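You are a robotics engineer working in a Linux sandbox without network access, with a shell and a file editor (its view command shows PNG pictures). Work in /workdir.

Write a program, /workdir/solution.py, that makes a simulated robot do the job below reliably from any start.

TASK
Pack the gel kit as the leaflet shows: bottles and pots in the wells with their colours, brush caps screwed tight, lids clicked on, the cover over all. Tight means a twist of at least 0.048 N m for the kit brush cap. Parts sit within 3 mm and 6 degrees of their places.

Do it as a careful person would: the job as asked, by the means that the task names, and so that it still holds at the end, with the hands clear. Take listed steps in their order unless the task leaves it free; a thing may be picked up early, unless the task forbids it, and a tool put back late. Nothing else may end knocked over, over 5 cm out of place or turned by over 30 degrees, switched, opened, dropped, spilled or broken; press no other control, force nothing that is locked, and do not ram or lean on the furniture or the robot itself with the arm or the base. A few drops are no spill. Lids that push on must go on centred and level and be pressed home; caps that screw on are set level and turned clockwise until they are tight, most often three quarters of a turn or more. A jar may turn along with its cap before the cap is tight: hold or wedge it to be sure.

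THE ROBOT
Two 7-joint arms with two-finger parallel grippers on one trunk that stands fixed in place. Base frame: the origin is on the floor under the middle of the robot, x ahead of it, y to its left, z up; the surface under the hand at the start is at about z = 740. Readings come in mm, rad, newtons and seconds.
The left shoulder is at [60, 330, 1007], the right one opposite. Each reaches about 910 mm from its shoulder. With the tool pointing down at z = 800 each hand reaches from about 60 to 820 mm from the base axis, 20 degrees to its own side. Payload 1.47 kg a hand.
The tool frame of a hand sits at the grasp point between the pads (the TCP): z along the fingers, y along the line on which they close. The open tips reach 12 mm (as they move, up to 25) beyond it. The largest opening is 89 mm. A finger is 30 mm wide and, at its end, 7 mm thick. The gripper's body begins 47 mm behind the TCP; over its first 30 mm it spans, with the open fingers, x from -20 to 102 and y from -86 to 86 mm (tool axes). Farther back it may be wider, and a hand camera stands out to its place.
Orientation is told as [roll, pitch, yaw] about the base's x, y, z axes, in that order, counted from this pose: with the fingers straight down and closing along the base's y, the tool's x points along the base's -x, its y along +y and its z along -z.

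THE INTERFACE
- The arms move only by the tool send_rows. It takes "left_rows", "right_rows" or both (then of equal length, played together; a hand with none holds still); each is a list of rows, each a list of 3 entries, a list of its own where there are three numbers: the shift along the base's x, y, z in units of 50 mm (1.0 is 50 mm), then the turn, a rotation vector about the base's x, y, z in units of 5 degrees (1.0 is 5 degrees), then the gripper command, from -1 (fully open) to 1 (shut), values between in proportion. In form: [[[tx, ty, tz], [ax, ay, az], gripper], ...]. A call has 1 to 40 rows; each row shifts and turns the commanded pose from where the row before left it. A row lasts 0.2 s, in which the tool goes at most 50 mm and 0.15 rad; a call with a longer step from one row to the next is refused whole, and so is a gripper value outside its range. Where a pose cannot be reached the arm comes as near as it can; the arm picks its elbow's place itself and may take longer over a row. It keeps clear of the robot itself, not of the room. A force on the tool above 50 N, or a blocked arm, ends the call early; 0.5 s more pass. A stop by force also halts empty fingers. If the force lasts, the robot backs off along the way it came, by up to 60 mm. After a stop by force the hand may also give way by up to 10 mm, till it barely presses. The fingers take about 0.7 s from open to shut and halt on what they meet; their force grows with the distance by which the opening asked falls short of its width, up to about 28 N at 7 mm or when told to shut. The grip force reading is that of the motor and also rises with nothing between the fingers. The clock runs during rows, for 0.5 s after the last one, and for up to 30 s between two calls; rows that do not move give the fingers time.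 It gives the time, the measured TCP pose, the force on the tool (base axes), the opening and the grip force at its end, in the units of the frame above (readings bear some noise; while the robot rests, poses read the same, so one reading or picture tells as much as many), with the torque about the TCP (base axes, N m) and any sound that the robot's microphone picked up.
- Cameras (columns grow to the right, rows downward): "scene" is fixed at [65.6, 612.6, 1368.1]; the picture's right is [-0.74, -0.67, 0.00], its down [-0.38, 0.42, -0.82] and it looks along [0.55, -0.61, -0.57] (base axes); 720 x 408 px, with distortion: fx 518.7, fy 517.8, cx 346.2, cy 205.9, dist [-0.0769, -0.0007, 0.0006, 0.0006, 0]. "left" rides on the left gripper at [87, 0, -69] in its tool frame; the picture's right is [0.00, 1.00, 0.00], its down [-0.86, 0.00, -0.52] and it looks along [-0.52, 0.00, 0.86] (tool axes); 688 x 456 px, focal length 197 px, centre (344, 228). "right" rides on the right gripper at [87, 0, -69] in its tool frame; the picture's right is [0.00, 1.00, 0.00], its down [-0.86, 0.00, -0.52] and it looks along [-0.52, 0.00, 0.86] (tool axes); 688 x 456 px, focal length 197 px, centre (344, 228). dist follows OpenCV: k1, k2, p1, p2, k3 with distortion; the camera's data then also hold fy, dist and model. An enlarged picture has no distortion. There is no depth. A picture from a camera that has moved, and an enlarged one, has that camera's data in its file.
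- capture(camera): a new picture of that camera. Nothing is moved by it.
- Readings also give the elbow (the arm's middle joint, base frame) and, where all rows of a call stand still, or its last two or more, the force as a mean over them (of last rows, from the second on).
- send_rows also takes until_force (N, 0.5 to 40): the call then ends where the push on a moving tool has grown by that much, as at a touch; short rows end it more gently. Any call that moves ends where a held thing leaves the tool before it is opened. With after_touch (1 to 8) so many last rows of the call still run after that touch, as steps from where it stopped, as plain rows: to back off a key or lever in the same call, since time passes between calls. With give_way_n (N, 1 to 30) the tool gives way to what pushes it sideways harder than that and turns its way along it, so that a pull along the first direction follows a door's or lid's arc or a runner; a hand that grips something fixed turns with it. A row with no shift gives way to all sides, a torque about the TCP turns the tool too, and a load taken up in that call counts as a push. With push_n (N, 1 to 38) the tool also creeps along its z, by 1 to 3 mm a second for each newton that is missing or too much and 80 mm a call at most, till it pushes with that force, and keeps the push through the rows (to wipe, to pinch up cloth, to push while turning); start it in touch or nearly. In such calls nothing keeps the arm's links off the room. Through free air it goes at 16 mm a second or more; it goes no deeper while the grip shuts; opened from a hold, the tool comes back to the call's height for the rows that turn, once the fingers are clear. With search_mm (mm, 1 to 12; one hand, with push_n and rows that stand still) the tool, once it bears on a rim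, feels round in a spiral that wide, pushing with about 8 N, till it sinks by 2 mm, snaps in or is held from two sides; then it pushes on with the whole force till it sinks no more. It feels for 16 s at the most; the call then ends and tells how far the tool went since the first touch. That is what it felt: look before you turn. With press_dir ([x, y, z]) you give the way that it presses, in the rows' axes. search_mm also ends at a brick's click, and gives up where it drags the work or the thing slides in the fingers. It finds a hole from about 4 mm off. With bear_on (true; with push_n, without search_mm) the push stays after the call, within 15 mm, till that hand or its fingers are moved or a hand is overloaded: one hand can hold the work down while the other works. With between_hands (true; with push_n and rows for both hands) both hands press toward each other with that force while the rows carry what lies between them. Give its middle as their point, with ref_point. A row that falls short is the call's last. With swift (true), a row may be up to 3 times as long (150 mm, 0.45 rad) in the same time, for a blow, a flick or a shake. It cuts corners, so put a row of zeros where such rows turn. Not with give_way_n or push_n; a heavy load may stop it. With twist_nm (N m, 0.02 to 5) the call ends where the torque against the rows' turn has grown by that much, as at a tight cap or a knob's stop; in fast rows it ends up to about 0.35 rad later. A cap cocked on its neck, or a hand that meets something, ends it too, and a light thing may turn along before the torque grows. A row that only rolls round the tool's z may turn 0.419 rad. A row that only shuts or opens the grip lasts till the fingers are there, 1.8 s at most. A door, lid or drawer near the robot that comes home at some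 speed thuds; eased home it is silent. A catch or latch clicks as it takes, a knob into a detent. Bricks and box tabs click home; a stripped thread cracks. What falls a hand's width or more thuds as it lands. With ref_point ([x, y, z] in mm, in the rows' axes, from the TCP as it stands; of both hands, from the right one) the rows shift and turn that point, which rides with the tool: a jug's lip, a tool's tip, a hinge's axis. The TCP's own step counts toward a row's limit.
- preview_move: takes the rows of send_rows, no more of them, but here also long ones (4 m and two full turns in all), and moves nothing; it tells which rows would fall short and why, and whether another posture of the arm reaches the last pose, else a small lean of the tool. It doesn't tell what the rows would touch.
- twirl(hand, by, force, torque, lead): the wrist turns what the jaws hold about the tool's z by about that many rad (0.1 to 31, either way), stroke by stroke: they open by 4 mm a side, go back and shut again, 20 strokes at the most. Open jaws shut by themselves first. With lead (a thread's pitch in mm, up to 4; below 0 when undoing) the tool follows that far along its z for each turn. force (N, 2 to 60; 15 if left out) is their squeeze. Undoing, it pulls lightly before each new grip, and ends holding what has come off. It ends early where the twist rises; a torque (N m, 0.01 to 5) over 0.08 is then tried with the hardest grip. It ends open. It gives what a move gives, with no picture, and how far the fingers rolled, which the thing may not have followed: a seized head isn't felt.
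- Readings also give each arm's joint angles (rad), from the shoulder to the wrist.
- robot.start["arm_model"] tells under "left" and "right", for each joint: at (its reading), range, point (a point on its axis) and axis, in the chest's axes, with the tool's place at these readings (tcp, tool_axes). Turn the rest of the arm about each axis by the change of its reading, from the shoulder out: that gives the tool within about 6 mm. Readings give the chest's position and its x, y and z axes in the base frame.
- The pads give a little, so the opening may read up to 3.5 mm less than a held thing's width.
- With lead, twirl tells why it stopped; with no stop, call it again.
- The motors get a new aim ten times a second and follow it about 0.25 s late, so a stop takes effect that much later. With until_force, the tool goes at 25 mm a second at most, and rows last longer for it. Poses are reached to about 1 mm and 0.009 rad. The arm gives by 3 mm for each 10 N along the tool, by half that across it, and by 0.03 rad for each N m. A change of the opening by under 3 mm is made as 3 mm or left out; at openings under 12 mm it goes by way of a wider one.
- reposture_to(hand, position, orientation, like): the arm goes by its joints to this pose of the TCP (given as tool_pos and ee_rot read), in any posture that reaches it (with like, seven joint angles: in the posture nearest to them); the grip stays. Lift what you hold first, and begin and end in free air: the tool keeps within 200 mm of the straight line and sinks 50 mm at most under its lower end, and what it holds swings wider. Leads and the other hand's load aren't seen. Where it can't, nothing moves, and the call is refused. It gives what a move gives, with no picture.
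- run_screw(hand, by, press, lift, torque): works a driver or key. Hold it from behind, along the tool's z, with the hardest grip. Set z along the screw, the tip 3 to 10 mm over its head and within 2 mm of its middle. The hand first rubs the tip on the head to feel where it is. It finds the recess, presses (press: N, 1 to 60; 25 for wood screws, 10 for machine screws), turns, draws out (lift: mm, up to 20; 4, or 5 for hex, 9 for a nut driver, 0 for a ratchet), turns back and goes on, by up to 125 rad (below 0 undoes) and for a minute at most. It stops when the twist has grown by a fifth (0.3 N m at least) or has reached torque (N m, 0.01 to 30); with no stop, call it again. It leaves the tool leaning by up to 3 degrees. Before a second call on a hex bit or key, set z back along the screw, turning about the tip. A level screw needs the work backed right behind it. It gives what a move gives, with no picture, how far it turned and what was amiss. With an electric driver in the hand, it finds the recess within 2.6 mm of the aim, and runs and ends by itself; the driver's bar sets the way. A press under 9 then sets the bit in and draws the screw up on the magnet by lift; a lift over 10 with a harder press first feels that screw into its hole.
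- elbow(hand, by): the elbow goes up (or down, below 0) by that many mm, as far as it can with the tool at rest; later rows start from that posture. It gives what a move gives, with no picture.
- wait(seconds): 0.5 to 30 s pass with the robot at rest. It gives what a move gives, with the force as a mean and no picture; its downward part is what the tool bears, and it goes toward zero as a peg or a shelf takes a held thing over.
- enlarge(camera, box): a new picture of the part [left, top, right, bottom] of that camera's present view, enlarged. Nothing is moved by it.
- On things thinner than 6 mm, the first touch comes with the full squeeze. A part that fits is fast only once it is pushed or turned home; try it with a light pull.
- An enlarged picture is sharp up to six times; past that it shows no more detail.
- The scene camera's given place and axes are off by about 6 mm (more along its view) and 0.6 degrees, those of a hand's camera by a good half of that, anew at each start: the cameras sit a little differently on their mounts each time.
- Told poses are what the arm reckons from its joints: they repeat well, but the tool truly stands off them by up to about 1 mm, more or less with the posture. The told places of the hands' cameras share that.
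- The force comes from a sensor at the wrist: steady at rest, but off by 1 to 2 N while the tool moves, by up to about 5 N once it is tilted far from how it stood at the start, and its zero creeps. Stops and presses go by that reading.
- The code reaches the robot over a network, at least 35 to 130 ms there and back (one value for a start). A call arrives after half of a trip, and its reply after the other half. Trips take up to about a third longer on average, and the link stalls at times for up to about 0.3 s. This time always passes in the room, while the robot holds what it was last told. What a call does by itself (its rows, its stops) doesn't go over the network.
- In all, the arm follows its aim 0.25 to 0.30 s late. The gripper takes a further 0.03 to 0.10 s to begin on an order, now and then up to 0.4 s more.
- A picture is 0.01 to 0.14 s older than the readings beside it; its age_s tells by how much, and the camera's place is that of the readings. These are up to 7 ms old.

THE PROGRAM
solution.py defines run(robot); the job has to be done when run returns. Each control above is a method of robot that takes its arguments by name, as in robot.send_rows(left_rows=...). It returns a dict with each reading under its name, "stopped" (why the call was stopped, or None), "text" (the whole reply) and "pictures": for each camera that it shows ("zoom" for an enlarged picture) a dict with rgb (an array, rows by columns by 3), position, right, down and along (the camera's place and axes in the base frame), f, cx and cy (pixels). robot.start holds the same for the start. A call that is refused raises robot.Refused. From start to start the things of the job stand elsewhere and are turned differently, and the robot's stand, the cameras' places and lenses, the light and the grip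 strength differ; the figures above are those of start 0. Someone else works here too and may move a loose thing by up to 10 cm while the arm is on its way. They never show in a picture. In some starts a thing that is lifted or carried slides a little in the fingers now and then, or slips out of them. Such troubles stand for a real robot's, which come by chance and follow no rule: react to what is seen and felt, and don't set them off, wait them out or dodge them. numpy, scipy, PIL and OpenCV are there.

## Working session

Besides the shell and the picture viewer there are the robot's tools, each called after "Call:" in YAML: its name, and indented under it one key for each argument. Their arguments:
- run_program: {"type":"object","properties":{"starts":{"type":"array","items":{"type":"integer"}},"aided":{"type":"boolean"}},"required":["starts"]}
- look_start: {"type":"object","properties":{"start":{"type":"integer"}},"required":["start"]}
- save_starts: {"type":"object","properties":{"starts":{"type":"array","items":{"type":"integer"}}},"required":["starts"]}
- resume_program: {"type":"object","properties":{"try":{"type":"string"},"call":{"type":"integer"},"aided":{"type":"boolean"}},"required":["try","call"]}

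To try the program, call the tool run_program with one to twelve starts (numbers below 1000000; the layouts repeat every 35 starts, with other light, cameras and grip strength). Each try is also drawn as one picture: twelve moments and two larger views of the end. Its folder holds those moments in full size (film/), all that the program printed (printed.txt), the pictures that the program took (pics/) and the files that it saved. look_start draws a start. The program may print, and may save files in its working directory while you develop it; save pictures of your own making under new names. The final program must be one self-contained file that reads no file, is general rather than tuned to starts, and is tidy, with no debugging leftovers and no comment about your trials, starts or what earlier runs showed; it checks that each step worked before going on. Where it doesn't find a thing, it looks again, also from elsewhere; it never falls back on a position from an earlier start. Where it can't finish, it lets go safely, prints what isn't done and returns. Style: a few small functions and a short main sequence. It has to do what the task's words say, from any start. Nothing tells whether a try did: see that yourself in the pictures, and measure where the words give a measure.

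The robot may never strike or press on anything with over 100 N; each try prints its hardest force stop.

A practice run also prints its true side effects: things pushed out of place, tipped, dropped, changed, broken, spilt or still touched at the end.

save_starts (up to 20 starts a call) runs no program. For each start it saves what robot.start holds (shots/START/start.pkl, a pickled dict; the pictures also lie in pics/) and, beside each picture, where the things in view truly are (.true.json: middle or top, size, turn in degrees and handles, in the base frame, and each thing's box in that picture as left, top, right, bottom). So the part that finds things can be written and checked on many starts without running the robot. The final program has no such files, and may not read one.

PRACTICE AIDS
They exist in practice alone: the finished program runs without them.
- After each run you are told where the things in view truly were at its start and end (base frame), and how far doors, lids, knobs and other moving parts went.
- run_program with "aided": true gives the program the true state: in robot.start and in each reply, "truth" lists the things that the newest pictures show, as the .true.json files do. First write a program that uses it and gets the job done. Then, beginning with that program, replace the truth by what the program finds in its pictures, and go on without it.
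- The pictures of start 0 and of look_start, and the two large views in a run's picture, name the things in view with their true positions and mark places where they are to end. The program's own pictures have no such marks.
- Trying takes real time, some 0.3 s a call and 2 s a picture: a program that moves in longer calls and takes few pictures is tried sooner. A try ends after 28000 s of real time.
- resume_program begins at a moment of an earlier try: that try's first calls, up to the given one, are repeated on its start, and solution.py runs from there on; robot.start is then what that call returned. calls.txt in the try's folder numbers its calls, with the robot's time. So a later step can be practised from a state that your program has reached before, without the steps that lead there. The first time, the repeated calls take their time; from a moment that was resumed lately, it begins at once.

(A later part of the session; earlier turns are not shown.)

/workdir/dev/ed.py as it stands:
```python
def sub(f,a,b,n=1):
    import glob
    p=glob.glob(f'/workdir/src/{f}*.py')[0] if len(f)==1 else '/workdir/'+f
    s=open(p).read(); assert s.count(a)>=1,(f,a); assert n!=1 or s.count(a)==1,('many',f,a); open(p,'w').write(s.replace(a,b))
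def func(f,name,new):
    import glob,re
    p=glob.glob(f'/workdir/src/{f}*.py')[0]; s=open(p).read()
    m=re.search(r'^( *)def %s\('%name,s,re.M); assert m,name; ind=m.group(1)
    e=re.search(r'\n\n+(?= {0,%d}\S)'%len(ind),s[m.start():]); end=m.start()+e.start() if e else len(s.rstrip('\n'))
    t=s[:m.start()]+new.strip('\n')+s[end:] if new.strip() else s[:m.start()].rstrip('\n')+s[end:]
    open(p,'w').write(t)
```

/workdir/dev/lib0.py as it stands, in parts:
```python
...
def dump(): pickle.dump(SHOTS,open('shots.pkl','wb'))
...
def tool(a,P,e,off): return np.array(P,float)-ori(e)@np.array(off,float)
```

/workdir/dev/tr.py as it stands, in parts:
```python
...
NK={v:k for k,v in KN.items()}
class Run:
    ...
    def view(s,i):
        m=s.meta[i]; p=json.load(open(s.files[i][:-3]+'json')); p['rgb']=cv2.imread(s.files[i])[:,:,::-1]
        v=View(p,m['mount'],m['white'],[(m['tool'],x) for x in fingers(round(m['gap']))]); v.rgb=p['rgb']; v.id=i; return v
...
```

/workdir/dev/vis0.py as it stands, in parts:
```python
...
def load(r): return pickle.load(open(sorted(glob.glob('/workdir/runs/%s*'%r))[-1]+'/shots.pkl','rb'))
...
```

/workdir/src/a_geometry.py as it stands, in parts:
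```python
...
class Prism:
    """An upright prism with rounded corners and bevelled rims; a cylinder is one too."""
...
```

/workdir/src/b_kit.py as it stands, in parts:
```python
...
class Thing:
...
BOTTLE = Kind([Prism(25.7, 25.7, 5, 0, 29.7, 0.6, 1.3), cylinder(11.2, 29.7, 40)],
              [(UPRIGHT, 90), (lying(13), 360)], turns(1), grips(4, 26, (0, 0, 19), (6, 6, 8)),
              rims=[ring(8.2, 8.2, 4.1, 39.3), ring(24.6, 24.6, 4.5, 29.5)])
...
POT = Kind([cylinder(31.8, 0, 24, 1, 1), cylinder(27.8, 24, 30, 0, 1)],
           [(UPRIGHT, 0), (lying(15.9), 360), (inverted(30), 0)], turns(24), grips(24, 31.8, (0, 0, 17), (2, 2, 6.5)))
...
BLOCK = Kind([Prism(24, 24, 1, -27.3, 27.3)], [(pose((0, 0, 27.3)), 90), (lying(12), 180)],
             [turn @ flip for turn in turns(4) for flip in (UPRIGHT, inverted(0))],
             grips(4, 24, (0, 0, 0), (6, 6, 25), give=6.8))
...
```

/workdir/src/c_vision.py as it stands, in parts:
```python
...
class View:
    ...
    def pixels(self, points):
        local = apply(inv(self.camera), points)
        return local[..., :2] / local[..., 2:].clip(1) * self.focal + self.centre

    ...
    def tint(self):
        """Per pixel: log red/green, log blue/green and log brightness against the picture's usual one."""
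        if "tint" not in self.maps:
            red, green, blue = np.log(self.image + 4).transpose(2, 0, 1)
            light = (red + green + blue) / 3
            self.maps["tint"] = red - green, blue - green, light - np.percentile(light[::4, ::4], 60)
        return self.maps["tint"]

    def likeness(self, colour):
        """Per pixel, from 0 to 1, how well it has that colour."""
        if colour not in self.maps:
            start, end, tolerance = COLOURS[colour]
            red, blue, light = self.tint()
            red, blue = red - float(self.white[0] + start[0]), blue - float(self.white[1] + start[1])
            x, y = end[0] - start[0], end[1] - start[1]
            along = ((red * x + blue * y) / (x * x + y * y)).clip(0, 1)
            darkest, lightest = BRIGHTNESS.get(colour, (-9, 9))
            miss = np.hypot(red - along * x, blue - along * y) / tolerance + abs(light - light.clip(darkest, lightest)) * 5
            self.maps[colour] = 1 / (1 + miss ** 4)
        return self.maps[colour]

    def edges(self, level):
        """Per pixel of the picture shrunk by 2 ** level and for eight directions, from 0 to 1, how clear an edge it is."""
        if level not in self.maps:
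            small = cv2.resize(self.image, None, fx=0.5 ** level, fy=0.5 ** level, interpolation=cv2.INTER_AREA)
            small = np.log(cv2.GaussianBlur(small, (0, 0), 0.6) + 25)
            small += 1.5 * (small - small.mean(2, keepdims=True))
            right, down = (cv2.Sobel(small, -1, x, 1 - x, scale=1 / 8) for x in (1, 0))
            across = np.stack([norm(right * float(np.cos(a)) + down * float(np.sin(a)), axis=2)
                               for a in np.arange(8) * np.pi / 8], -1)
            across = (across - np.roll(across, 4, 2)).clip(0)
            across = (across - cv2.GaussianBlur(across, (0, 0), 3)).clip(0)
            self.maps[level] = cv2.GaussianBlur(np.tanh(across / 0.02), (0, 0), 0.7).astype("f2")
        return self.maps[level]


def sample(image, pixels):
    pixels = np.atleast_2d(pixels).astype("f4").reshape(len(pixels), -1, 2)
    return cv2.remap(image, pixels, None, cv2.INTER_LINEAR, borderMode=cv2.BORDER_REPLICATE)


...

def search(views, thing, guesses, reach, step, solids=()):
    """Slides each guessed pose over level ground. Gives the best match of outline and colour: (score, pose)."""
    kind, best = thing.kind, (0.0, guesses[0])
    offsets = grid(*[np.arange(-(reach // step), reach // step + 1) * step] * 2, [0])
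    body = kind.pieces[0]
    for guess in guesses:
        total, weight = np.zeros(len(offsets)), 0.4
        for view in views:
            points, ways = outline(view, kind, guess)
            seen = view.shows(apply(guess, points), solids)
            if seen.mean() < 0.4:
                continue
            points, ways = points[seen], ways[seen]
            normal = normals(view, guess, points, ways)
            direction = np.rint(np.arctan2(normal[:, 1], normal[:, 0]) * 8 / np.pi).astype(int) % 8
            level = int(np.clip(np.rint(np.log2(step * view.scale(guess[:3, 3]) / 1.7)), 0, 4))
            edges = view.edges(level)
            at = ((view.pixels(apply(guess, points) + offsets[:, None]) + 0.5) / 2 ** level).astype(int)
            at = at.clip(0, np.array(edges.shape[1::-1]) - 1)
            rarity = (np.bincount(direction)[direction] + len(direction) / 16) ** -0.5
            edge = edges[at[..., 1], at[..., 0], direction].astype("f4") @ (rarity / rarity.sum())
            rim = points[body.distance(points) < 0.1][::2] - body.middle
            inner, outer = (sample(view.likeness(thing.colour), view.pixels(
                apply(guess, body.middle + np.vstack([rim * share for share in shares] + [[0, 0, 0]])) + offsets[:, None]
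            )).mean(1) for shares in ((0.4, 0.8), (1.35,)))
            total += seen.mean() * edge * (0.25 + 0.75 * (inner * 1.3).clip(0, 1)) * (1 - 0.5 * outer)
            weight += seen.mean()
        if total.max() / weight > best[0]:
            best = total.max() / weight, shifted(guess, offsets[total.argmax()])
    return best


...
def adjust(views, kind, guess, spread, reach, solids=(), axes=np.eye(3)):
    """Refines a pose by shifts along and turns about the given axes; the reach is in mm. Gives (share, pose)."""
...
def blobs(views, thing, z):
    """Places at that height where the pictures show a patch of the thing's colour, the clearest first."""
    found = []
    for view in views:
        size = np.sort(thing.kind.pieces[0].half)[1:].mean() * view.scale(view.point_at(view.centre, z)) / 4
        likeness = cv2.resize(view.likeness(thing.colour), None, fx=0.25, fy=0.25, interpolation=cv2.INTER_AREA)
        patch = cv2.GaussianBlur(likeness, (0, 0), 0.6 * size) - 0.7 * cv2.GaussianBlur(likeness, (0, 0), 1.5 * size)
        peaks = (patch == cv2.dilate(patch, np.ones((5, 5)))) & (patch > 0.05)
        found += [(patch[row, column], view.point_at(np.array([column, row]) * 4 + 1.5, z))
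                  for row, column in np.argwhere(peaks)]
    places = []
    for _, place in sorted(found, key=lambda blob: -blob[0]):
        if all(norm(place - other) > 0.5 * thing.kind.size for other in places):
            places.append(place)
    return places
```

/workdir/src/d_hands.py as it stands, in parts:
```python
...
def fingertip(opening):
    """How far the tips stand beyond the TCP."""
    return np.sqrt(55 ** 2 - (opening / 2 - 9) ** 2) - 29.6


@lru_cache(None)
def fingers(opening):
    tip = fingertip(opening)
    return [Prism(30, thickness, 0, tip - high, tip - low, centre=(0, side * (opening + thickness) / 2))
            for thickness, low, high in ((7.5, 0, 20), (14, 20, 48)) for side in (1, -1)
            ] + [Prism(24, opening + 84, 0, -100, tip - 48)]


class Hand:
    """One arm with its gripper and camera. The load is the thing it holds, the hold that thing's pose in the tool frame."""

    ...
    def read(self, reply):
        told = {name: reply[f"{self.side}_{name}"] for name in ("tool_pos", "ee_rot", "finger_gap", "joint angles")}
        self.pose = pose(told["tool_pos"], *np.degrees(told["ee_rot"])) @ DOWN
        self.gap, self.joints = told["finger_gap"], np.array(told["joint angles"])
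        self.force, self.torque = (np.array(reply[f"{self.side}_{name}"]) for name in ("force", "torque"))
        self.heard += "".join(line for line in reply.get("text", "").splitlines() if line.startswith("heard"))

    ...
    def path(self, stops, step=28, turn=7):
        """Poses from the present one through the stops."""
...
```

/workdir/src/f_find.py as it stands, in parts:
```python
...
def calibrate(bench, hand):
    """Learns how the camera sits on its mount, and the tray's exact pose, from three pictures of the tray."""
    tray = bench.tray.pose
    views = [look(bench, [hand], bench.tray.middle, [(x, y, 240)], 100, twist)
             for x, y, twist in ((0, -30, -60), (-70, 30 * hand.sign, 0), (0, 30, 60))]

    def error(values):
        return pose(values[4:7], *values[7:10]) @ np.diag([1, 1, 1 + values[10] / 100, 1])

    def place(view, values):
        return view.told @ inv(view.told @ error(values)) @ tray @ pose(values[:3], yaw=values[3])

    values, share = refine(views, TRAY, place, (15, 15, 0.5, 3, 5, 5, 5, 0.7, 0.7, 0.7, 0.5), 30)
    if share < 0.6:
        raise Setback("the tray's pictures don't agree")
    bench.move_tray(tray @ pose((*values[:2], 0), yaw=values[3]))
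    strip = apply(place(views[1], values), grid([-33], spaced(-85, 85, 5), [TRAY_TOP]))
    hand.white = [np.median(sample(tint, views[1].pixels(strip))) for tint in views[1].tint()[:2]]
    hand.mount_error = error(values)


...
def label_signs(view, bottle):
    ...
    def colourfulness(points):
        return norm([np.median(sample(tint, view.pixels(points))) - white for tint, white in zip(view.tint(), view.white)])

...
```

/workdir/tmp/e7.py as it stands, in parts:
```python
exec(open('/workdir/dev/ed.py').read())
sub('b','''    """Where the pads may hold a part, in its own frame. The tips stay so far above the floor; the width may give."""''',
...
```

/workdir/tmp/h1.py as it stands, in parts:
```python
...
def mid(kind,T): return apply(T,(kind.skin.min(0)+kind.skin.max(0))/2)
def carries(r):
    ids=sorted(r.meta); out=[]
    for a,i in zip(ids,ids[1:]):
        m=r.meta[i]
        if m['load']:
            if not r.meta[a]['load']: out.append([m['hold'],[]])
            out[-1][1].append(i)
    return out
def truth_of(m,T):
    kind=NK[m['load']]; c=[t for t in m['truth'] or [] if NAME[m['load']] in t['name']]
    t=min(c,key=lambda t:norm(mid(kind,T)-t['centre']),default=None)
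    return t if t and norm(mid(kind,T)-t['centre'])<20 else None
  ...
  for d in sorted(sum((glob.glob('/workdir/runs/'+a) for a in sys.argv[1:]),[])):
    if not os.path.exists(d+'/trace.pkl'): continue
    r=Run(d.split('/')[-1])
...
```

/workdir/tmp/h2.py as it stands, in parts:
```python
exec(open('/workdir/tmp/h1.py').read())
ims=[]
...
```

View /workdir/tmp/a.png

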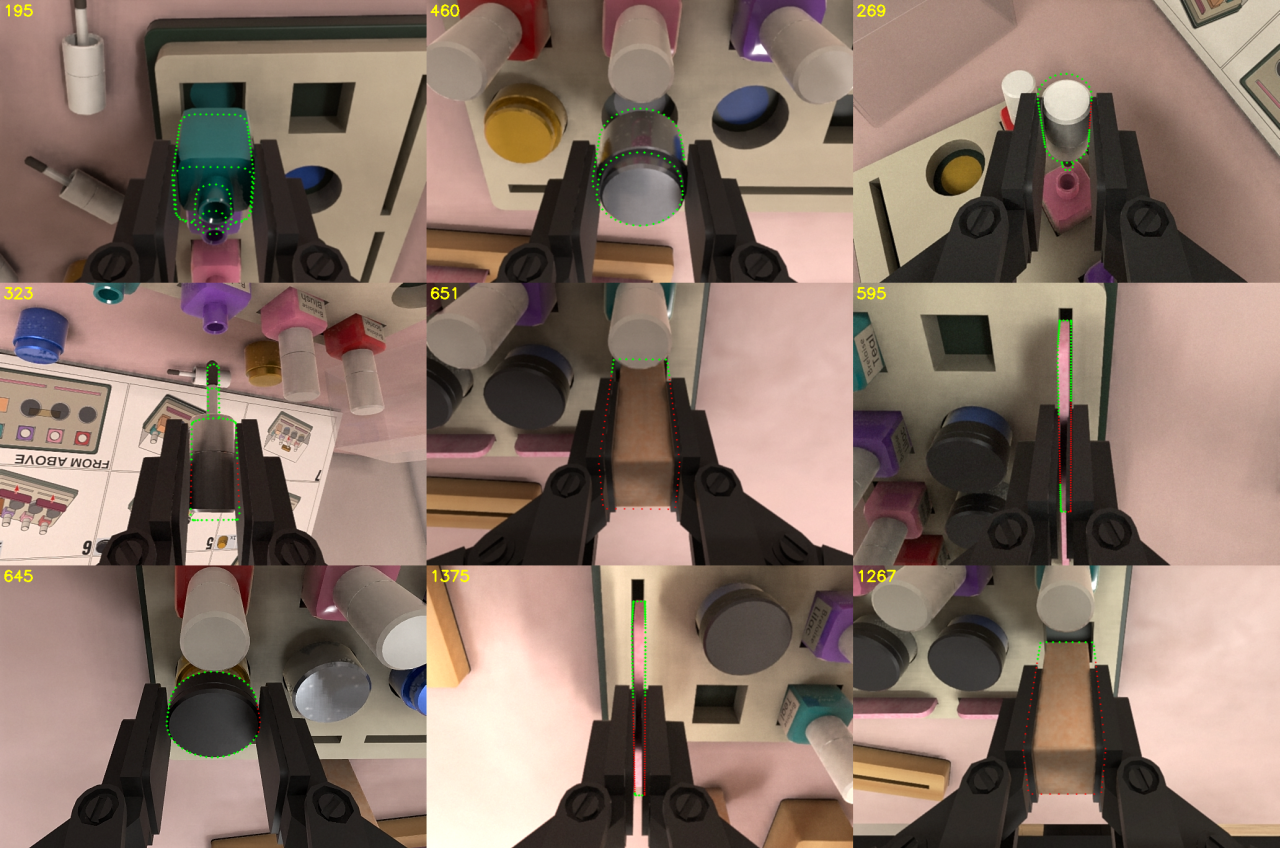

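```bash
cd /workdir; cat > tmp/e8.py <<'E'
exec(open('/workdir/dev/ed.py').read())
func('d','fingers','''
def fingers(opening):
    """The pads, the fingers behind them and their links."""
    tip, inner = fingertip(opening), min(opening, 34) / 2
    parts = [(30, opening / 2, opening / 2 + 7.5, tip - 20, tip), (30, opening / 2, opening / 2 + 14, tip - 48, tip - 20),
             (24, inner, opening / 2 + 42, -100, tip - 48)]
    return [Prism(width, far - near, 0, back, front, centre=(0, side * (near + far) / 2))
            for width, near, far, back, front in parts for side in (1, -1)]
''')
sub('c','''def search(views, thing, guesses, reach, step, solids=()):
    """Slides each guessed pose over level ground. Gives the best match of outline and colour: (score, pose)."""''',
'''def search(views, thing, guesses, reach, step, solids=(), plane=np.eye(3)[:2]):
    """Slides each guessed pose about in the plane. Gives the best match of outline and colour: (score, pose)."""''')
sub('c','''* step] * 2, [0])''','''* step] * 2) @ plane''')
# half-size colour maps, byte edge maps
sub('c','''        """Per pixel: log red/green, log blue/green and log brightness against the picture's usual one."""''',
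'''        """Per pixel of the halved picture: log red/green, log blue/green and log brightness against the usual one."""''')
sub('c','red, green, blue = np.log(self.image + 4).transpose(2, 0, 1)','red, green, blue = np.log(self.image[::2, ::2] + 4).transpose(2, 0, 1)')
sub('c','light[::4, ::4]','light[::2, ::2]')
sub('c','''"""Per pixel, from 0 to 1, how well it has that colour."""''','''"""Per pixel of the halved picture, from 0 to 1, how well it has that colour."""''')
sub('c','''            self.maps[level] = cv2.GaussianBlur(np.tanh(across / 0.02), (0, 0), 0.7).astype("f2")''',
'''            self.maps[level] = (255 * cv2.GaussianBlur(np.tanh(across / 0.02), (0, 0), 0.7)).astype("u1")''')
sub('c','from 0 to 1, how clear an edge it is','from 0 to 255, how clear an edge it is')
sub('c','''direction].astype("f4") @ (rarity / rarity.sum())''','''direction] @ (rarity / rarity.sum() / 255)''')
sub('c','''+ [[0, 0, 0]])) + offsets[:, None]
            )).mean(1)''','''+ [[0, 0, 0]])) + offsets[:, None]
            ) / 2).mean(1)''')
sub('c','fx=0.25, fy=0.25','fx=0.5, fy=0.5')
sub('f','sample(tint, views[1].pixels(strip))','sample(tint, views[1].pixels(strip) / 2)')
sub('f','sample(tint, view.pixels(points))','sample(tint, view.pixels(points) / 2)')
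E
python tmp/e8.py; cat > tmp/h3.py <<'E'
exec(open('/workdir/tmp/h1.py').read())
import collections
if not os.path.exists('tmp/hold.pkl'):
    data=[]
    for d in sorted(glob.glob('/workdir/runs/01[356]_*')):
        if not os.path.exists(d+'/trace.pkl'): continue
        r=Run(d.split('/')[-1])
        for hold,ids in carries(r):
            for n,i in enumerate(ids[:2]):
                m=r.meta[i]; T=m['tool']@hold; t=truth_of(m,T); kind=NK[m['load']]
                if m['load']!='lid' and (not t or abs(t['tilt']-np.degrees(np.arccos(abs(T[2,1 if m['load']=='board' else 2]))))>5): continue
                e=m['tool'][:3,:3].T@(t['centre']-mid(kind,T)) if t else np.full(3,np.nan)
                th=min((x for x in m['things'] if x[0]==m['load'] and not x[3]),key=lambda x:0 if kind not in(BOTTLE,POT) else [y for y in m['things'] if y[0]==m['load'] and not y[3]].index(x))
                col=t['name'].split()[0] if kind in(BOTTLE,POT) else th[1]
                data.append((d.split('/')[-1],i,n,m['load'],col,hold,e))
    pickle.dump(data,open('tmp/hold.pkl','wb'))
data=pickle.load(open('tmp/hold.pkl','rb')); runs={}
def getrun(n):
    if n not in runs: runs[n]=Run(n)
    return runs[n]
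exec(open('tmp/h4.py').read())
res=collections.defaultdict(list)
for name,i,n,kn,col,hold,e in data:
    if os.environ.get('K') and kn not in os.environ['K']: continue
    r=getrun(name); v=r.view(i); m=r.meta[i]; kind=NK[kn]
    share,T=estimate(v,Thing(kind,col),m['tool'],hold,m['gap'])
    d=m['tool'][:3,:3].T@(mid(kind,T)-mid(kind,m['tool']@hold)); slid=np.hypot(e[0],e[2])>2.5
    err=d-(e if slid else 0); res[kn,slid].append([*err,share])
    if np.hypot(err[0],err[2])>(2.5 if slid else 2): print(name,i,kn,'truth',e.round(1),'est',d.round(1),'share %.2f'%share)
for k in sorted(res): a=np.array(res[k]); print(k,len(a),'median',np.median(a,0).round(2),'mad',(1.48*np.median(abs(a-np.median(a,0)),0)).round(2),'min share %.2f'%a[:,3].min())
E
cat > tmp/h4.py <<'E'
def estimate(view,thing,tool,hold,gap):
    kind,axes=thing.kind,tool[:3,:3]
    squash=np.diag([1,(gap+0.3)/24 if kind is BLOCK else 1,1,1]); expected=tool@squash@hold
    slid=search([view],thing,[expected],7,0.7,plane=axes.T[::2])[1]
    fits=[adjust([view],kind,g,(3,1,3,0.3,0.5,0.3),1.2,axes=axes) for g in (expected,slid)]
    share,place=max(fits,key=lambda f:f[0]-0.02*norm(f[1]-expected))
    return share,tool@inv(squash)@inv(tool)@place
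E
time python tmp/h3.py
```

```text
013_start0 576 board truth [ 7.2  0.  -0.7] est [ 0.3 -0.1  1. ] share 0.88
013_start0 578 board truth [ 7.6  0.2 -0.2] est [-2.7 -0.1  6.8] share 0.97
013_start0 668 board truth [5.9 0.4 0.9] est [-0.9  0.3 -0.3] share 0.92
013_start0 670 board truth [ 5.5 -0.5  1. ] est [-5.2  0.   8.8] share 0.92
013_start10 197 bottle truth [1.8 0.9 1.6] est [-0.6 -0.1  3.4] share 0.70
013_start17 85 bottle truth [0.  1.1 1.9] est [-1.1 -0.   3.1] share 0.78
013_start17 87 bottle truth [0.4 0.5 1.8] est [-0.8 -0.1  2.7] share 0.81
013_start17 489 pot truth [0.8 0.3 1.2] est [-4.   0.2  4.6] share 0.78
013_start17 620 lid truth [nan nan nan] est [-1.5  0.   2.3] share 1.00
013_start17 622 lid truth [nan nan nan] est [-1.5  0.   2.3] share 1.00
013_start17 649 board truth [6.8 1.3 0.3] est [-1.1 -0.3  2. ] share 0.84
013_start17 651 board truth [6.4 0.3 0.9] est [ 4.3 -0.2  7.5] share 0.87
013_start17 743 board truth [1.3 0.2 3.4] est [-0.5  0.4 -0.5] share 0.80
015_start0 81 board truth [-0.1 -0.8  0.9] est [-2.2  0.2  5.5] share 0.88
015_start0 99 board truth [-1.  -0.7  1.2] est [-7.2  0.3  7.3] share 0.96
015_start8 81 board truth [1.3 0.7 1.3] est [-6.7 -0.4  5.6] share 0.86
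016_start10 158 bottle truth [0.5 0.3 2.1] est [-0.9  0.1  3.1] share 0.77
016_start10 296 cap truth [-0.8 -0.3  1.2] est [-2.4  0.1  2.5] share 0.83
016_start10 298 cap truth [-0.1 -0.6  1.2] est [-5.4 -0.1  6.3] share 0.88
016_start10 392 pot truth [-0.7  0.2  1.3] est [-0.2 -0.1  2.1] share 0.84
016_start10 394 pot truth [-0.8 -0.1  1.1] est [ 1.7 -0.  -1.4] share 0.67
016_start10 435 pot truth [-1.1  0.7  0.2] est [-4.6  0.   3.6] share 0.80
016_start10 591 board truth [-0.1  0.9 -0.2] est [-1.2  0.1  2.1] share 0.75
016_start10 593 board truth [ 0.3  0.8 -0.2] est [-2.8 -0.   5.4] share 0.97
016_start11 120 bottle truth [ 2.4 -1.5  2.4] est [-0.2  0.1  1.5] share 0.74
016_start11 1243 board truth [ 3.7 -1.  -3.7] est [ 1.1 -0.2  2.7] share 0.96
016_start11 1267 block truth [ 2.9 -0.6 -0.4] est [-0.1  0.   0. ] share 0.96
016_start3 253 bottle truth [ 0.1 -0.1  0.2] est [-3.9 -0.3  4.3] share 0.69
016_start3 255 bottle truth [-0.3 -0.9  0.8] est [-1.3 -0.1  1.6] share 0.63
016_start3 882 cap truth [-1.4  0.   0.7] est [-1.9 -0.3  1.8] share 0.86
016_start3 884 cap truth [-1.3  0.1  0.5] est [-1.7 -0.3  1.7] share 0.84
016_start3 1026 cap truth [2.1 0.7 1. ] est [-2.  -0.7  4.6] share 0.92
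016_start3 1028 cap truth [2.2 0.2 1.3] est [-1.5 -0.7  4.2] share 0.87
016_start3 1171 lid truth [nan nan nan] est [-1.2 -0.4  1.7] share 1.00
016_start3 1173 lid truth [nan nan nan] est [-1.3 -0.4  1.8] share 0.91
016_start3 1214 lid truth [-0.4  0.4  1.1] est [-1.8 -0.5  3.1] share 0.89
016_start3 1216 lid truth [-0.1  0.5  1.8] est [-1.8 -0.5  3.1] share 0.91
016_start3 1375 board truth [-0.5  0.   4.6] est [ 6.4 -0.3  4.8] share 0.99
016_start3 1377 board truth [-1.5 -0.1  5.6] est [-0.2 -0.2  1.6] share 0.84
016_start4 541 pot truth [-0.4  1.1 -0.6] est [-6.1  0.6  3. ] share 0.87
016_start5 123 bottle truth [ 0.3  0.6 -1.1] est [-1.6 -0.6  2.2] share 0.70
016_start5 145 bottle truth [-0.7 -0.9  0.1] est [-1.8 -0.6  1.9] share 0.67
016_start5 147 bottle truth [-0.4 -0.7  0.1] est [-1.9 -0.6  2.1] share 0.68
016_start5 171 bottle truth [ 0.7  1.  -0.8] est [-1.6 -0.6  1.8] share 0.71
016_start5 217 cap truth [-1.9 -1.5 -2. ] est [-0.3  0.9 -0. ] share 0.98
016_start5 276 cap truth [-1.3 -0.7  1.1] est [-1.8  0.3  1.8] share 0.65
016_start5 278 cap truth [-2.1 -0.1  1.4] est [-1.9  0.3  1.9] share 0.71
016_start5 323 cap truth [-0.8 -0.2  2.7] est [ 0.4 -0.5  0.3] share 0.52
016_start5 325 cap truth [-0.7 -0.5  1.8] est [-3.3 -0.5  7. ] share 0.78
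016_start5 375 cap truth [-0.1 -1.4  1.3] est [-3.   0.9  3.6] share 0.86
016_start5 442 pot truth [-1.5 -1.9  0.9] est [-1.3  0.6  2.5] share 0.66
016_start5 482 pot truth [-1.5 -1.3  0.8] est [-4.   0.7  4.5] share 0.74
016_start5 613 board truth [ 1.3 -1.1  0.8] est [8.  0.2 6.2] share 0.98
016_start5 631 board truth [ 2.4 -1.5  0.2] est [-1.7  0.3  2.3] share 0.58
016_start6 178 bottle truth [-1.5 -0.1 -0.8] est [-1.4  0.7  1.6] share 0.77
016_start6 180 bottle truth [-1.7  0.3 -0.1] est [-1.4  0.7  1.6] share 0.75
016_start6 269 cap truth [-4.9 -0.2  4.1] est [-7.3  0.2  7.1] share 0.84
016_start6 271 cap truth [-5.3 -0.7  4.5] est [-7.2  0.3  7. ] share 0.88
016_start6 449 pot truth [-1.6 -1.7  0.9] est [-2.2  0.8  2.8] share 0.96
016_start6 451 pot truth [-1.5 -1.5  0.4] est [-1.7  0.8  2.3] share 0.87
016_start8 392 cap truth [-15.5   0.6 -12. ] est [-0.8 -0.2  0.5] share 0.39
016_start9 320 cap truth [ 0.8 -0.4 -0.3] est [-2.7 -0.   2.6] share 0.90
016_start9 322 cap truth [ 0.6 -0.1 -0.2] est [-1.7 -0.   1.9] share 0.80
('block', np.False_) 9 median [-0.78  0.09  0.81  0.9 ] mad [0.48 0.51 0.49 0.15] min share 0.62
('block', np.True_) 1 median [-3.    0.61  0.4   0.96] mad [0. 0. 0. 0.] min share 0.96
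('board', np.False_) 22 median [-0.16  0.06  0.93  0.78] mad [0.61 0.29 0.81 0.16] min share 0.40
('board', np.True_) 12 median [-2.34 -0.11  1.52  0.88] mad [6.3  0.52 5.62 0.06] min share 0.80
('bottle', np.False_) 87 median [-0.51 -0.12  0.6   0.75] mad [0.61 0.37 0.89 0.05] min share 0.63
('bottle', np.True_) 5 median [-0.42 -0.6   0.04  0.68] mad [1.07 0.87 1.11 0.02] min share 0.66
('cap', np.False_) 85 median [-0.63  0.1   0.8   0.88] mad [0.55 0.34 0.65 0.06] min share 0.55
('cap', np.True_) 9 median [-0.39  0.72  1.99  0.84] mad [2.62 0.79 1.45 0.08] min share 0.39
('cover', np.False_) 4 median [ 0.25 -0.22  0.04  0.9 ] mad [0.12 0.18 0.18 0.  ] min share 0.89
('lid', np.False_) 65 median [-0.29  0.05  0.47  0.96] mad [0.56 0.45 0.91 0.05] min share 0.88
('pot', np.False_) 46 median [-0.42  0.05  0.88  0.81] mad [0.74 0.31 0.76 0.08] min share 0.64
('pot', np.True_) 5 median [ 0.56 -0.31 -0.19  0.68] mad [0.31 0.25 0.33 0.03] min share 0.65
real	0m27.101s
user	0m20.949s
sys	0m0.495s
```

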